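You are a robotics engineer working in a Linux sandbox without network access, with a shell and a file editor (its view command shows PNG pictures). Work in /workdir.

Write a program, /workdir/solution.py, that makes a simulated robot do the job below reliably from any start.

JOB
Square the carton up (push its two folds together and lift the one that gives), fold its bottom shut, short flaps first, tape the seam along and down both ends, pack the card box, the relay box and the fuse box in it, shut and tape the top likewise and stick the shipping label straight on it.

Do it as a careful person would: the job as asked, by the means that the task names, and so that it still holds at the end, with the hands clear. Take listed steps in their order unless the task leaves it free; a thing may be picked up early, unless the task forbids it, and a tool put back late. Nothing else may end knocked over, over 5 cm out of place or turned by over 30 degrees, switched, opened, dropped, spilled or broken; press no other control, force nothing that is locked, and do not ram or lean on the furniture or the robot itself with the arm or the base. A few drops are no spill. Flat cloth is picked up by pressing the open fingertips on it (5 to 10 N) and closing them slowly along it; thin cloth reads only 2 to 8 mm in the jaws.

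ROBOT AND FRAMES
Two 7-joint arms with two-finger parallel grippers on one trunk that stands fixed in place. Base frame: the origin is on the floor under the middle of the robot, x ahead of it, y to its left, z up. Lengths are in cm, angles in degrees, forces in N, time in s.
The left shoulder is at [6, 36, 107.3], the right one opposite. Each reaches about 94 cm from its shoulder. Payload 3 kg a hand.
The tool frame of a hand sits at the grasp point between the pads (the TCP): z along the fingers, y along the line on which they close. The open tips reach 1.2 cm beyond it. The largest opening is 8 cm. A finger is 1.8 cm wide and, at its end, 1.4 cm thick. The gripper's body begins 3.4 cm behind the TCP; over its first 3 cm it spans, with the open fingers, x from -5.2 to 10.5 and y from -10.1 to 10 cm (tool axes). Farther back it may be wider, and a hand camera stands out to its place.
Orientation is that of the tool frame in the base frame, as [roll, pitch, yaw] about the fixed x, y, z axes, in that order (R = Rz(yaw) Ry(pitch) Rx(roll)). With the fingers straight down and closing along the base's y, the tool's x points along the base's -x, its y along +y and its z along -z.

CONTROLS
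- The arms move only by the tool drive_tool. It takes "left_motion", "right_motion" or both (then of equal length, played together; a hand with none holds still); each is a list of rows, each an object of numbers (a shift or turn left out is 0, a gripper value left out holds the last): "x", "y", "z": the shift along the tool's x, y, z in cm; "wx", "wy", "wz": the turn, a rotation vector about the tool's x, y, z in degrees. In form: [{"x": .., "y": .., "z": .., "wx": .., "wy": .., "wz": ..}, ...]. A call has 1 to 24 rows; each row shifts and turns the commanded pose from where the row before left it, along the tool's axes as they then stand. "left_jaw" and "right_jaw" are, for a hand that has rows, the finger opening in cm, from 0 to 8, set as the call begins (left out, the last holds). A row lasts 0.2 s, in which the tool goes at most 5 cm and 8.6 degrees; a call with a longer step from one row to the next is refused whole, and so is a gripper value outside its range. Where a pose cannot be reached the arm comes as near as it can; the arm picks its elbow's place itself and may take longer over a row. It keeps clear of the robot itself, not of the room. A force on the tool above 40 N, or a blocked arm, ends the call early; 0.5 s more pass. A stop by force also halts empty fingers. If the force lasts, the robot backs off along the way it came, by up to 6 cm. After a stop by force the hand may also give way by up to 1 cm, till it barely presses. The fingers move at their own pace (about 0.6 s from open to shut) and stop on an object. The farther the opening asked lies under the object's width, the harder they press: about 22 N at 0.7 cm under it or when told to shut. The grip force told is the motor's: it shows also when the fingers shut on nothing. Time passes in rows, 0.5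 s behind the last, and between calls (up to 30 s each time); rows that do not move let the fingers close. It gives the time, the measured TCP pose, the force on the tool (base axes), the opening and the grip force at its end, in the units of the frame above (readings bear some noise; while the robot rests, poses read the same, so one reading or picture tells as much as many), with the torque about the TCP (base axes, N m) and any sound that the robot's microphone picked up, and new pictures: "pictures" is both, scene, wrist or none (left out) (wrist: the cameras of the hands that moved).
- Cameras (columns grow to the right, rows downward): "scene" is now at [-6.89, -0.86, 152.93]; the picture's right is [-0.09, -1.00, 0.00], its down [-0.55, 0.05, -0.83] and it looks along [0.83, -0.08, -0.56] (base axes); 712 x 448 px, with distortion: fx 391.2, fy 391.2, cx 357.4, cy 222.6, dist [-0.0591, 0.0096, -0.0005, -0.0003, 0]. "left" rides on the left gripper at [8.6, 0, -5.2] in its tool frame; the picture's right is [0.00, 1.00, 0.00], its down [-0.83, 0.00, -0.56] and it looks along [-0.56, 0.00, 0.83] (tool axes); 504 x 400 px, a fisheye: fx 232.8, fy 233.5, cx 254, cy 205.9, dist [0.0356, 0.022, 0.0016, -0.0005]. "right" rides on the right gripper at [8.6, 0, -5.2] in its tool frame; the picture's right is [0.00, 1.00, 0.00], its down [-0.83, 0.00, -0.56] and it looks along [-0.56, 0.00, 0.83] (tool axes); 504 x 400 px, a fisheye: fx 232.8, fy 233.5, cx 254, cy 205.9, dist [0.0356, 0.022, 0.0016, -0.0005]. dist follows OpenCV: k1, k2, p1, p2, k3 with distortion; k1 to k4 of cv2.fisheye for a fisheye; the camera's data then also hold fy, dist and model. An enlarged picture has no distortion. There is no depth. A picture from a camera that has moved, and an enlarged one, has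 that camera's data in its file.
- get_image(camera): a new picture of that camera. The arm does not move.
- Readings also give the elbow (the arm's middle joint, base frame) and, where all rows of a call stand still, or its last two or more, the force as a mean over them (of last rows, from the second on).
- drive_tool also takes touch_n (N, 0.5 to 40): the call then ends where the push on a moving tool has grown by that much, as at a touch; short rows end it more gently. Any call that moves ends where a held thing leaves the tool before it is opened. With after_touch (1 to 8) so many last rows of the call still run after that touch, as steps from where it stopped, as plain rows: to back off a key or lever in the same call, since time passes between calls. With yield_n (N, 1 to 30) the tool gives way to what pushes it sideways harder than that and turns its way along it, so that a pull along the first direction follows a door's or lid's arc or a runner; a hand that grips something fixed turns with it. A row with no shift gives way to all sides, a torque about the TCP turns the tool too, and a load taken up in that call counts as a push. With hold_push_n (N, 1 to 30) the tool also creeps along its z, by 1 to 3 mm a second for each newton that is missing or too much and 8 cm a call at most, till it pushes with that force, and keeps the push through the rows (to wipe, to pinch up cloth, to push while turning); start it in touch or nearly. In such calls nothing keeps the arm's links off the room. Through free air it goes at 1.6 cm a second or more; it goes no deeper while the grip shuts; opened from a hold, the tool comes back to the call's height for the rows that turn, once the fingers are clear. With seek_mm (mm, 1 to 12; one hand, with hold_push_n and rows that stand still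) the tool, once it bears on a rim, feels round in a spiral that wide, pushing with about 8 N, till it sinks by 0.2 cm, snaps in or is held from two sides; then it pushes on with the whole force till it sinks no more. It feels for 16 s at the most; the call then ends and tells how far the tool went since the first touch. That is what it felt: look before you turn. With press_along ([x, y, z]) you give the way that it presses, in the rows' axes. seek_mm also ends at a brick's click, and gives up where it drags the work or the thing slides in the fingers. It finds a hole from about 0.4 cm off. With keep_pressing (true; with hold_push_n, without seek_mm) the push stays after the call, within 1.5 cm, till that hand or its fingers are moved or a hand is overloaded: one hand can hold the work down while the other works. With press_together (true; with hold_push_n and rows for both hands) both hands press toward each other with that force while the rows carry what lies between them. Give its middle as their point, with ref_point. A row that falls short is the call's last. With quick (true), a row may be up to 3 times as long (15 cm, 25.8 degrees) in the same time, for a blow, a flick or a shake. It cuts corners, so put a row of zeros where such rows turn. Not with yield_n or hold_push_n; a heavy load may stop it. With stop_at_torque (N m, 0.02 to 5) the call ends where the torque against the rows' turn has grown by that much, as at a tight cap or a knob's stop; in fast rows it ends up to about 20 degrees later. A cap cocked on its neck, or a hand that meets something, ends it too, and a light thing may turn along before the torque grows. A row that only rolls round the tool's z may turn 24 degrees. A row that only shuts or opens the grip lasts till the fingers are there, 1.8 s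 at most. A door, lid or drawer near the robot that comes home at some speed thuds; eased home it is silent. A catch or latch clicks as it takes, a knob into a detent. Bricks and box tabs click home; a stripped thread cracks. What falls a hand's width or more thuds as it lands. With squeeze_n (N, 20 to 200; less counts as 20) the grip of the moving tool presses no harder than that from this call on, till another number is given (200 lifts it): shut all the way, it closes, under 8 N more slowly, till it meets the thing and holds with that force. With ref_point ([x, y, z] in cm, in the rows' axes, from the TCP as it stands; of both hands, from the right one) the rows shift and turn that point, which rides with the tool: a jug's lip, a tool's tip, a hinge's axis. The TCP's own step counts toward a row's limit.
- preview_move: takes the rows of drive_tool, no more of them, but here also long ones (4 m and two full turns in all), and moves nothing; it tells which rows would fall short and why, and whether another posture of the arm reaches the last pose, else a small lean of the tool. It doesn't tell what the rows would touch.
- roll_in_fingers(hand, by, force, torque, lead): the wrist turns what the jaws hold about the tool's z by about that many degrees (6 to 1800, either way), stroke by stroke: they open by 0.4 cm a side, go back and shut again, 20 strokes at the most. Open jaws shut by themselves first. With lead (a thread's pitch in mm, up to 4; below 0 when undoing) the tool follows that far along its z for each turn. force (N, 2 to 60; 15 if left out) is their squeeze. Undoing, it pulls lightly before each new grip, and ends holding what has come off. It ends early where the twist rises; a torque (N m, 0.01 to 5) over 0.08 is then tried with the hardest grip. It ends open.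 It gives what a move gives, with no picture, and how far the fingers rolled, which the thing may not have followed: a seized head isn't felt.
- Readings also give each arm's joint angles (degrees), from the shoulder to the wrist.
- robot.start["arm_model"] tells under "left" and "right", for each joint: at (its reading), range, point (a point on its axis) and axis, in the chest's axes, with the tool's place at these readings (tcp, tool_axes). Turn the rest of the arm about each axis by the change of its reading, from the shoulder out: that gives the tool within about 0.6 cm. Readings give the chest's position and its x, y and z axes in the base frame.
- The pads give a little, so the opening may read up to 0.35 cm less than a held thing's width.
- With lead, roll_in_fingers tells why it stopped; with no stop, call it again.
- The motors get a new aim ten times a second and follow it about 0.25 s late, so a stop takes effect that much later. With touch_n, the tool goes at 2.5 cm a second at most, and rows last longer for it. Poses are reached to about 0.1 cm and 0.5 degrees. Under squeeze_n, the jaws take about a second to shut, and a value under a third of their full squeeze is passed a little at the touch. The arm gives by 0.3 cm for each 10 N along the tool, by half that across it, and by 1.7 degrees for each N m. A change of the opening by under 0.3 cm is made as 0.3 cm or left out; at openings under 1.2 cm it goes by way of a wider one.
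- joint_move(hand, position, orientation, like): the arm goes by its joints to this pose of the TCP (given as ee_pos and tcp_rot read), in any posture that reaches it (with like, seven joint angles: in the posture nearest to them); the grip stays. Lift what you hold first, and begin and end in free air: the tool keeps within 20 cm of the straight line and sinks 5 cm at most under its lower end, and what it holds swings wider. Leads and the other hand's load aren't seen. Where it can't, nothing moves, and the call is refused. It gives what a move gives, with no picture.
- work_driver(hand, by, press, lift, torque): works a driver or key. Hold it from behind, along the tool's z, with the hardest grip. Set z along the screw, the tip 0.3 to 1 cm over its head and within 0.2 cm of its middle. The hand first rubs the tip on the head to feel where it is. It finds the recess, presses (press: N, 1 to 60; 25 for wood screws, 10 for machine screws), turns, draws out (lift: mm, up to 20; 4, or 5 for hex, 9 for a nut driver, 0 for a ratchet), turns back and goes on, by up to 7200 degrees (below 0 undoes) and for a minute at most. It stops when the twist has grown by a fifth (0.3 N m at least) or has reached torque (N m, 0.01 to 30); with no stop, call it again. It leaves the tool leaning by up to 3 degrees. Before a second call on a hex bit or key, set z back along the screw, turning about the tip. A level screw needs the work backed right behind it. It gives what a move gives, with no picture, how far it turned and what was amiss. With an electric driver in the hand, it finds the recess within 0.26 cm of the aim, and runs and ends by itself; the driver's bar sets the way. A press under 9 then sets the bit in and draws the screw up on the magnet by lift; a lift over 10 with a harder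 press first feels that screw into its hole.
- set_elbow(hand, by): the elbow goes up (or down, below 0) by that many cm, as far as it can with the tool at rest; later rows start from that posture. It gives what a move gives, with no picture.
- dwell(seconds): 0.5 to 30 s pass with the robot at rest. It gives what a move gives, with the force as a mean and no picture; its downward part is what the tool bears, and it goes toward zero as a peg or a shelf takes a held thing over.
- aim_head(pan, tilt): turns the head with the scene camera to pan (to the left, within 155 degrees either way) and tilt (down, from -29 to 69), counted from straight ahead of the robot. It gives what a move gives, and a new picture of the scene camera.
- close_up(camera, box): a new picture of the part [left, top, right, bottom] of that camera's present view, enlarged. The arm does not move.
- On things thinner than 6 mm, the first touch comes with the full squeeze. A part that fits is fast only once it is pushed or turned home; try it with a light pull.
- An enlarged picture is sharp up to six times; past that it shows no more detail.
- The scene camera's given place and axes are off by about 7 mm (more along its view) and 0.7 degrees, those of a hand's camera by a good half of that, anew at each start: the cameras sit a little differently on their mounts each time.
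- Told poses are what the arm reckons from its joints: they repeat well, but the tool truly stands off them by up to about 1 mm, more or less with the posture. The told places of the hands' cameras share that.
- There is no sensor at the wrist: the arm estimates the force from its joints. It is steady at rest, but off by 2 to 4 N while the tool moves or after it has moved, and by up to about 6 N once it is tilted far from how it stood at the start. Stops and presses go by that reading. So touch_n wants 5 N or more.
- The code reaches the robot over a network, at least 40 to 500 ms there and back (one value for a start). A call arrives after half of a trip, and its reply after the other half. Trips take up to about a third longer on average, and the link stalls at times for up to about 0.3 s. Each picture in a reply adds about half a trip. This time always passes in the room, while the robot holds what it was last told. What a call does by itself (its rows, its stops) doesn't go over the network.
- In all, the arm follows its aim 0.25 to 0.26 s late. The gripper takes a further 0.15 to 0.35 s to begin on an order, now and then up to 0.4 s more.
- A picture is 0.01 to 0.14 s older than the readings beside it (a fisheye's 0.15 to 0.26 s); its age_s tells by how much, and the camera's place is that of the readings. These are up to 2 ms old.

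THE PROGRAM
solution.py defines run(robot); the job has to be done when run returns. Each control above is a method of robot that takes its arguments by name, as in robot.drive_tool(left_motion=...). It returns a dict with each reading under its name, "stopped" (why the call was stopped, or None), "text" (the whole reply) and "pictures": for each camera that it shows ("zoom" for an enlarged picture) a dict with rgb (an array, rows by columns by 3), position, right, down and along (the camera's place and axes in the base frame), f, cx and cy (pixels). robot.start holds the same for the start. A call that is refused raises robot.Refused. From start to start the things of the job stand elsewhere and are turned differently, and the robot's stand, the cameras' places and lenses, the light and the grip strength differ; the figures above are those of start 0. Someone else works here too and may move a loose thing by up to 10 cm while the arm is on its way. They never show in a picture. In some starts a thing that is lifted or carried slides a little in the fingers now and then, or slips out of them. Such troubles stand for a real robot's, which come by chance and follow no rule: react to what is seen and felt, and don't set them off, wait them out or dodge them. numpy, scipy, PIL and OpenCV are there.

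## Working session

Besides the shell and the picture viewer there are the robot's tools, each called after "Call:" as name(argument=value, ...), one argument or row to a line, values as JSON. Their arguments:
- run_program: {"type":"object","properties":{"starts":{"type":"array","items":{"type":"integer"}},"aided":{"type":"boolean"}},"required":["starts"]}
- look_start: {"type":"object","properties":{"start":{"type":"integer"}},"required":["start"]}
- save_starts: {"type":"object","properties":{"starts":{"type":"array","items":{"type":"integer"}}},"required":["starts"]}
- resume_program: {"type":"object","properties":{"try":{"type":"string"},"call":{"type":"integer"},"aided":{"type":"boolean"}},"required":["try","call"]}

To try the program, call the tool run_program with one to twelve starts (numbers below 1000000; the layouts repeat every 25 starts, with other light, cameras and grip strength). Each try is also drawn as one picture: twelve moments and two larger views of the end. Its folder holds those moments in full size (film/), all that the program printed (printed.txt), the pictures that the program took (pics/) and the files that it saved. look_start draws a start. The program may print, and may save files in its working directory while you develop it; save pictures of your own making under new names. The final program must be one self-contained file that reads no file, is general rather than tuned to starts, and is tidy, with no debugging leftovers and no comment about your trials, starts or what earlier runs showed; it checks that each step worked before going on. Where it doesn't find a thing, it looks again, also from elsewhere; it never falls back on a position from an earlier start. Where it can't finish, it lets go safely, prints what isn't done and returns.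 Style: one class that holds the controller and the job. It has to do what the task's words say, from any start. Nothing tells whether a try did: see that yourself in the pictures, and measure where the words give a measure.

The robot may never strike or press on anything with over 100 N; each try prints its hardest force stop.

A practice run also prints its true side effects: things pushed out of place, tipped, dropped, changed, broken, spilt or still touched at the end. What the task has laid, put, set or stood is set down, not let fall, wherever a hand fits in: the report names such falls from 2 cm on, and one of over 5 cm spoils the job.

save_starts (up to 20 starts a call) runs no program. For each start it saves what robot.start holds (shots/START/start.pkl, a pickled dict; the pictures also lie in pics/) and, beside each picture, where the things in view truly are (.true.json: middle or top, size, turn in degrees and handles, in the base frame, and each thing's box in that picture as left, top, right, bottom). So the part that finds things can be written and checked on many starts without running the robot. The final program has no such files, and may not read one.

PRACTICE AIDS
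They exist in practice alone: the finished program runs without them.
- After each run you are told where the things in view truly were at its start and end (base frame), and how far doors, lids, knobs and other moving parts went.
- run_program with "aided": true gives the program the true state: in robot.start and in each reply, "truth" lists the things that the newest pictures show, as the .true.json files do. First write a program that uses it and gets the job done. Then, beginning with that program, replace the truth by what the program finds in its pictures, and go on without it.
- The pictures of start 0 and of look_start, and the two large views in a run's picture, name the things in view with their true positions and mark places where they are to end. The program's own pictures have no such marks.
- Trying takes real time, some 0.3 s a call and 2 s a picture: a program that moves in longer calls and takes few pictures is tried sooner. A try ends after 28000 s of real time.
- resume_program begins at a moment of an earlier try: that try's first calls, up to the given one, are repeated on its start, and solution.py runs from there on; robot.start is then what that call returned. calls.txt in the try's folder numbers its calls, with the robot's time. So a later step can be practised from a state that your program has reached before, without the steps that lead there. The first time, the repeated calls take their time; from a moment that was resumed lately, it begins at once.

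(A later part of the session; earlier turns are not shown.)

```bash
cd /workdir && wc -l src/*.py && cat src/a_head.py src/b_geo.py
```

```text
   43 src/a_head.py
  308 src/b_geo.py
  165 src/c_vis.py
  300 src/d_ctl.py
  107 src/e_box.py
  131 src/f_erect.py
   37 src/g_fold.py
   92 src/h_tape.py
  118 src/i_pack.py
   61 src/j_label.py
   35 src/z_run.py
 1397 total
"""Erects, packs, tapes and labels a carton with two arms.

Lengths are in cm, angles in degrees and forces in N, all in the robot's base frame.
Every thing is modelled as a set of cuboids. The same models serve to find the things
by their outlines in the pictures and to keep the hands clear of them.
"""
import itertools
import math

import cv2
import numpy as np
from scipy.optimize import least_squares
from scipy.spatial.transform import Rotation

LEFT, RIGHT = 'left', 'right'
HANDS = (LEFT, RIGHT)
SIDE = {LEFT: 1, RIGHT: -1}
TABLE = 74.0
INWARD = {LEFT: np.array([0, -1, 0]), RIGHT: np.array([0, 1, 0])}
UP = np.array([0.0, 0.0, 1.0])
DOWN = np.diag([-1.0, 1.0, -1.0])       # tool axes: fingers down, camera toward the robot
TIP = 1.2                               # from the tool's centre to the fingertips

# The carton: half its inner length, width and wall height, its board and its flaps.
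HALF_L, HALF_W, HALF_H, BOARD, FLAP = 12.0, 8.5, 5.05, 0.35, 8.6
BOTTOM_RIM, TOP_RIM = TABLE + 18.7, TABLE + 10.3    # its upper hinges when it is upside down, and upright
BOXES = {'card box': (15.0, 5.4, 3.6), 'relay box': (10.5, 4.8, 2.8), 'fuse box': (8.5, 4.2, 3.2)}
LEG = 5.3                               # how far the tape runs down an end wall
LABEL, FEEDER = (11.4, 7.6), (11.8, 12.0, 7.5)

# The tape gun, in its own axes: from the handle to the roller, toward the roll, and up.
GUN_Z = TABLE + 2.9
ROLL, ROLLER, HANDLE = np.array([3.68, 1.05, 0]), np.array([14.15, -5.05, 0]), np.array([-4.0, -1.7, 0.2])

# Where the hands wait and look from (x, y, z, yaw), and where each thing is looked for (x, y, yaws).
PARK = {LEFT: (42, 52, 110, 0), RIGHT: (42, -60, 110, 0)}
LOOKOUTS = {RIGHT: ((66, -40, 106, 0), (70, -36, 102, 90), (76, -30, 106, 170)),
            LEFT: ((66, 0, 106, 0), (66, -4, 100, -90), (70, -4, 106, -170))}
ZONES = {'carton': ((56, 88), (-45, -2), range(-40, 41, 5)), 'label': ((70, 102), (-16, 26), range(-60, 61, 10)),
         'gun': ((64, 100), (-88, -42), range(-50, 61, 10)), 'fuse box': ((55, 100), (-22, 42), range(0, 180, 10)),
         'relay box': ((55, 100), (-22, 42), range(0, 180, 10)), 'card box': ((55, 100), (-22, 42), range(0, 360, 10))}


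# ---------------------------------------------------------------- geometry

def vec(*values):
    return np.array(values, float)


def unit(v):
    return v / np.linalg.norm(v, axis=-1, keepdims=True)


def sin(angle):
    return math.sin(math.radians(angle))


def cos(angle):
    return math.cos(math.radians(angle))


def rx(a):
    return np.array([[1, 0, 0], [0, cos(a), -sin(a)], [0, sin(a), cos(a)]])


def ry(a):
    return np.array([[cos(a), 0, sin(a)], [0, 1, 0], [-sin(a), 0, cos(a)]])


def rz(a):
    return np.array([[cos(a), -sin(a), 0], [sin(a), cos(a), 0], [0, 0, 1]])


def wrap(angle, period=360):
    return (angle + period / 2) % period - period / 2


def turn_between(a, b):
    """Rotation vector, in degrees and in a's axes, that turns axes a into axes b."""
    return Rotation.from_matrix(a.T @ b).as_rotvec(degrees=True)


def turned(axes, turn):
    return axes @ Rotation.from_rotvec(turn, degrees=True).as_matrix()


def cuboid(centre, half, axes=np.eye(3)):
    """A cuboid as the 3 x 4 map of the cube from -1 to 1."""
    return np.column_stack([axes * half, centre])


def disc(centre, radius, half_height, slabs=8):
    half = (radius * cos(90 / slabs), radius * sin(90 / slabs), half_height)
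    return [cuboid(centre, half, rz(180 * i / slabs)) for i in range(slabs)]


def placed(parts, position, axes):
    parts = axes @ np.array(parts)
    parts[:, :, 3] += position
    return parts


def grown(parts, margin):
    return parts * (1 + margin * vec(1, 1, 1, 0) / np.linalg.norm(parts, axis=1, keepdims=True))


def on_table(parts, pose, z=TABLE):
    return placed(parts, vec(pose[0], pose[1], z), rz(pose[2]))


def within(frame, pose):
    """A hand's pose in the base frame, given one in a frame (x, y, yaw) that lies on the floor."""
    return vec(frame[0], frame[1], 0) + rz(frame[2]) @ pose[0], rz(frame[2]) @ pose[1]


def moved(frame, x=0.0, y=0.0, yaw=0.0):
    return vec(*within(frame, (vec(x, y, 0), DOWN))[0][:2], frame[2] + yaw)


def raised(pose, by):
    return pose[0] + by * UP, pose[1]


def between(a, b, share):
    return a[0] + share * (b[0] - a[0]), turned(a[1], share * turn_between(a[1], b[1]))


def gap(parts, others):
    """The least distance between two sets of cuboids, or a little less; below 0 where they overlap."""
    a, b = (np.swapaxes(p, 2, 3) for p in np.broadcast_arrays(parts[:, None], others[None]))
    edges = np.concatenate([a[:, :, :3], b[:, :, :3]], 2)
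    crossed = np.cross(a[:, :, :3, None], b[:, :, None, :3]).reshape(*a.shape[:2], 9, 3)
    ways = np.swapaxes(unit(np.concatenate([edges, crossed], 2) + 1e-9), 2, 3)
    return (abs((a - b)[:, :, 3:] @ ways) - abs(edges @ ways).sum(2, keepdims=True)).max(3).min()


def pierced(parts, eye, points):
    """Whether the line of sight to each point passes through one of the cuboids."""
    hit = np.zeros(len(points), bool)
    for part in parts:
        inverse = np.linalg.inv(part[:, :3])
        start, way = inverse @ (eye - part[:, 3]), (points - eye) @ inverse.T + 1e-12
        a, b = (-1 - start) / way, (1 - start) / way
        hit |= np.maximum(np.minimum(a, b).max(1), 0) < np.maximum(a, b).min(1)
    return hit


def edge_points(parts, spacing):
    """Points along all edges: their cuboid's number, their place on the cube and their edge's axis."""
    number, place, axis = [], [], []
    for i, part in enumerate(parts):
        for k in range(3):
            count = int(2 * np.linalg.norm(part[:, k]) / spacing + 0.5)
            along = (2 * np.arange(count) + 1) / max(count, 1) - 1
            for a, b in itertools.product((-1, 1), repeat=2):
                place.append(np.roll(np.column_stack([along, along * 0 + a, along * 0 + b]), k, 1))
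                number += [i] * count
                axis += [k] * count
    place = np.vstack(place)
    return np.array(number), np.column_stack([place, np.ones(len(place))]), np.array(axis)


def points_of(parts, number, place):
    return np.einsum('nij,nj->ni', parts[number], place)


def skeleton(parts):
    return points_of(parts, *edge_points(parts, 0.7)[:2])


# ---------------------------------------------------------------- models

def carton_parts(corner=90.0, upper=(0, 0, 0, 0), lower=(0, 0, 0, 0)):
    """Walls and flaps round the middle of a carton whose length lies along x.

    corner is the angle between its walls. The flaps are listed right, far, left, near;
    their angles count inward from straight.
    """
    along, across = vec(HALF_L, 0, 0), HALF_W * vec(cos(corner), sin(corner), 0)
    parts = []
    for i, (middle, half) in enumerate(((-across, along), (along, across), (across, -along), (-along, -across))):
        width = np.linalg.norm(half)
        axes = rz(math.degrees(math.atan2(half[1], half[0])))
        middle = middle - axes[:, 1] * BOARD / 2
        hinge = HALF_H - BOARD * (i % 2)
        parts.append(cuboid(middle, (width, BOARD / 2, hinge), axes))
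        for way, angle in ((1, upper[i]), (-1, lower[i])):
            flap = axes @ rx(-way * angle)
            centre = middle + way * (hinge * UP + FLAP / 2 * flap[:, 2])
            parts.append(cuboid(centre, (width - BOARD, BOARD / 2, FLAP / 2), flap))
    return np.array(parts)


def lying_carton(pose, corner):
    """The carton on its side. pose is that of the wall it lies on."""
    middle = vec(0, -HALF_W * cos(corner), BOARD + HALF_W * sin(corner))
    return on_table(placed(carton_parts(corner), middle, rz(-90) @ rx(90)), pose)


def standing_carton(pose, rim, corner, flaps):
    """The carton with its upper hinges at the height rim: on its shut bottom, or on its open top flaps."""
    lower = 90 if rim == TOP_RIM else 0
    return on_table(carton_parts(corner, flaps, [lower] * 4), pose, rim - HALF_H)


def box_parts(name, pose):
    size = vec(*BOXES[name])
    return on_table([cuboid(size[2] / 2 * UP, size / 2)], pose)


def sheet_parts(size, pose, z):
    return on_table([cuboid(0 * UP, (size[0] / 2, size[1] / 2, 0.02))], pose, z)


def feeder_parts(label_pose):
    size = vec(*FEEDER)
    feeder = on_table([cuboid((2.6, 0, size[2] / 2 - 0.1), size / 2)], label_pose)
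    return np.vstack([feeder, sheet_parts(LABEL, label_pose, TABLE + size[2])])


def red_gun_parts(pose):
    return on_table([cuboid((-8.73, -1.69, -0.11), (6.38, 0.94, 1.52))] + disc(ROLL + 2.4 * UP, 3.7, 0.05), pose, GUN_Z)


def gun_parts(pose):
    parts = [cuboid((-9.2, -1.7, 0), (6.15, 1.1, 1.5)), cuboid((11, -3.7, 0), (4.3, 2.6, 2.9))]
    return on_table(parts + disc(ROLL, 5.4, 2.6, 4), pose, GUN_Z)


def shapes_of(name, pose):
    """The parts by which a loose thing is recognised, each with its colour."""
    if name == 'card box':
        return [(box_parts(name, pose), 'black'), (sheet_parts((3.7, 3.2), moved(pose, 5), TABLE + 3.6), 'white')]
    if name == 'relay box':
        return [(sheet_parts(BOXES[name], pose, TABLE + BOXES[name][2]), 'white')]
    if name == 'fuse box':
        return [(box_parts(name, pose), 'yellow')]
    if name == 'label':
        return [(sheet_parts(LABEL, pose, TABLE + FEEDER[2]), 'white')]
    return [(red_gun_parts(pose), 'red')]


def hand_parts(pose, opening):
    parts = [cuboid((0, 0, -7.55), (2.2, 10.1, 3.95)), cuboid((-4.1, 0, -6.55), (1.1, 1.6, 1.85)),
             cuboid((9.15, 0, -6.8), (1.65, 1.3, 1.7)), cuboid((0, 0, -17), (4.2, 4.2, 5.7)),
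             cuboid((0, 6.5, -14.3), (2, 2.3, 2.7))]
    for side in (1, -1):
        parts += [cuboid((0, side * (opening / 2 + 0.7), 0), (0.9, 0.7, TIP)),
                  cuboid((0, side * (opening / 2 + 1.1), -2.6), (1.0, 1.1, 1.0))]
    return placed(parts, *pose)


# ---------------------------------------------------------------- poses of the hands

def leaning(hand, tilt):
    """Tool axes with the jaws along x, the camera outward and the fingertips leading inward by tilt."""
    return rx(-SIDE[hand] * tilt) @ rz(-SIDE[hand] * 90) @ DOWN


def tip_at(point, axes, edge=0.0):
    """The pose that puts the fingertips at the point; edge is along their width."""
    return point - axes @ vec(edge, 0, TIP), axes


def at_fold(hand, x, inward, z, tilt=8.0, roll=0.0):
    """The fingertips' leading edge at the flat carton's fold, in the carton's frame. roll lifts the hand's far end."""
    fold = HALF_L if hand == LEFT else -HALF_L - 2 * HALF_W
    return tip_at(vec(x, fold - SIDE[hand] * inward, z + 1.4 * sin(roll)), ry(-roll) @ leaning(hand, tilt), -0.9)


def beside(hand, x, y, z, tilt):
    """The fingertips y out from the seam on the hand's own side, in the carton's frame."""
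    return tip_at(vec(x, SIDE[hand] * y, z), leaning(hand, tilt))


def on_flap(hand, rim, angle, tilt, x, radius):
    """The fingertips on the outside of a long flap that is folded in by the angle."""
    out = BOARD / 2 + 0.9 * abs(cos(angle + tilt))
    y = HALF_W + BOARD / 2 - radius * sin(angle) + out * cos(angle)
    return beside(hand, x, y, rim + radius * cos(angle) + out * sin(angle), tilt)


def sideways(hand, middle, roll, half, droop=0.0):
    """The fingertips against a wall that is half away from middle. At roll 0 the camera is on top."""
    side, droop = SIDE[hand], droop * cos(roll)
    axes = ry(roll) @ rx(side * 90) @ rz(side * 90) @ ry(-droop)
    return tip_at(middle + vec(0, side * (half + 0.9 * abs(sin(droop))), 0), axes)


def box_grasps(name, firm):
    """Grasps of a box in its own frame, from the plainest on. Those that aren't firm may be askew or at its very end."""
    length, _, height = BOXES[name]
    options = itertools.product((0, 1, -1, 2, -2, 3, -3), (0, 16, -16, 30, -30, 42), (0, 180), (0, 30, -30))
    for shift, pitch, flip, skew in sorted(options, key=lambda o: abs(o[0]) + abs(o[1]) / 12 + abs(o[3])):
        along = shift * (length / 2 - 1.5) / 3
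        if not firm or (abs(along) < 4.5 and not skew):
            yield vec(along, 0, TABLE + height - 0.7), rz(flip + skew) @ DOWN @ ry(pitch)


def on_handle(along=HANDLE[0]):
    """The grasp of the lying gun, in its frame on the floor."""
    return vec(along, HANDLE[1], GUN_Z + HANDLE[2]), ry(-19) @ DOWN


def taping(x, z, lean, twist=0.0, slid=0.0):
    """The pose that holds the gun's roller on the seam at x and z, with the handle leaning toward the robot.

    twist turns the hand alone, which presses the roller toward the robot; slid is how far the gun hangs low.
    """
    gun = ry(-lean) @ rx(90) @ rz(-90)
    return vec(x, 0, z) + gun @ (HANDLE - ROLLER - (slid, 0, 0)), ry(twist) @ gun @ ry(-19.7) @ DOWN


def pinching(heading, z, pitch, back=0.0):
    """The left hand's pinch of the label's near left corner, in the label's frame on the floor."""
    corner = vec(0.4 - LABEL[0] / 2, LABEL[1] / 2 - 0.5, z)
    return corner - back * rz(heading)[:, 0], rz(heading) @ ry(90 + pitch) @ rz(-90)


def from_shoulder(hand, place):
    return place - vec(6, 36 * SIDE[hand], 107.3)


def bearing(hand, place):
    x, y, _ = from_shoulder(hand, place)
    return math.degrees(math.atan2(y, x))


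def wrist_angle(hand, pose):
    """About what the last joint reads when the fingers point down in this pose."""
    yaw = math.degrees(math.atan2(-pose[1][0, 1], pose[1][1, 1]))
    return wrap(SIDE[hand] * (yaw - bearing(hand, pose[0])) + 45) - 45


def usual_posture(hand, pose):
    """Joint angles that leave the joints free to go on from the pose, with the fingers down or for the label."""
    if pose[1][2, 2] > -0.6:
        return 10, 50, 15, 90, 120, 20, -55
    return -SIDE[hand] * bearing(hand, pose[0]), 0, 0, 115, 0, 60, wrist_angle(hand, pose)


def stretch(hand, pose):
    """How far the arm's wrist is from its shoulder, as a share of what is comfortable."""
    x, y, z = from_shoulder(hand, pose[0]) @ pose[1]
    return math.hypot(math.hypot(x, y) - 8.8, z - 20.7) / 70.3


def reachable(hand, pose):
    return stretch(hand, pose) < 1 and -204 < wrist_angle(hand, pose) < 100
```

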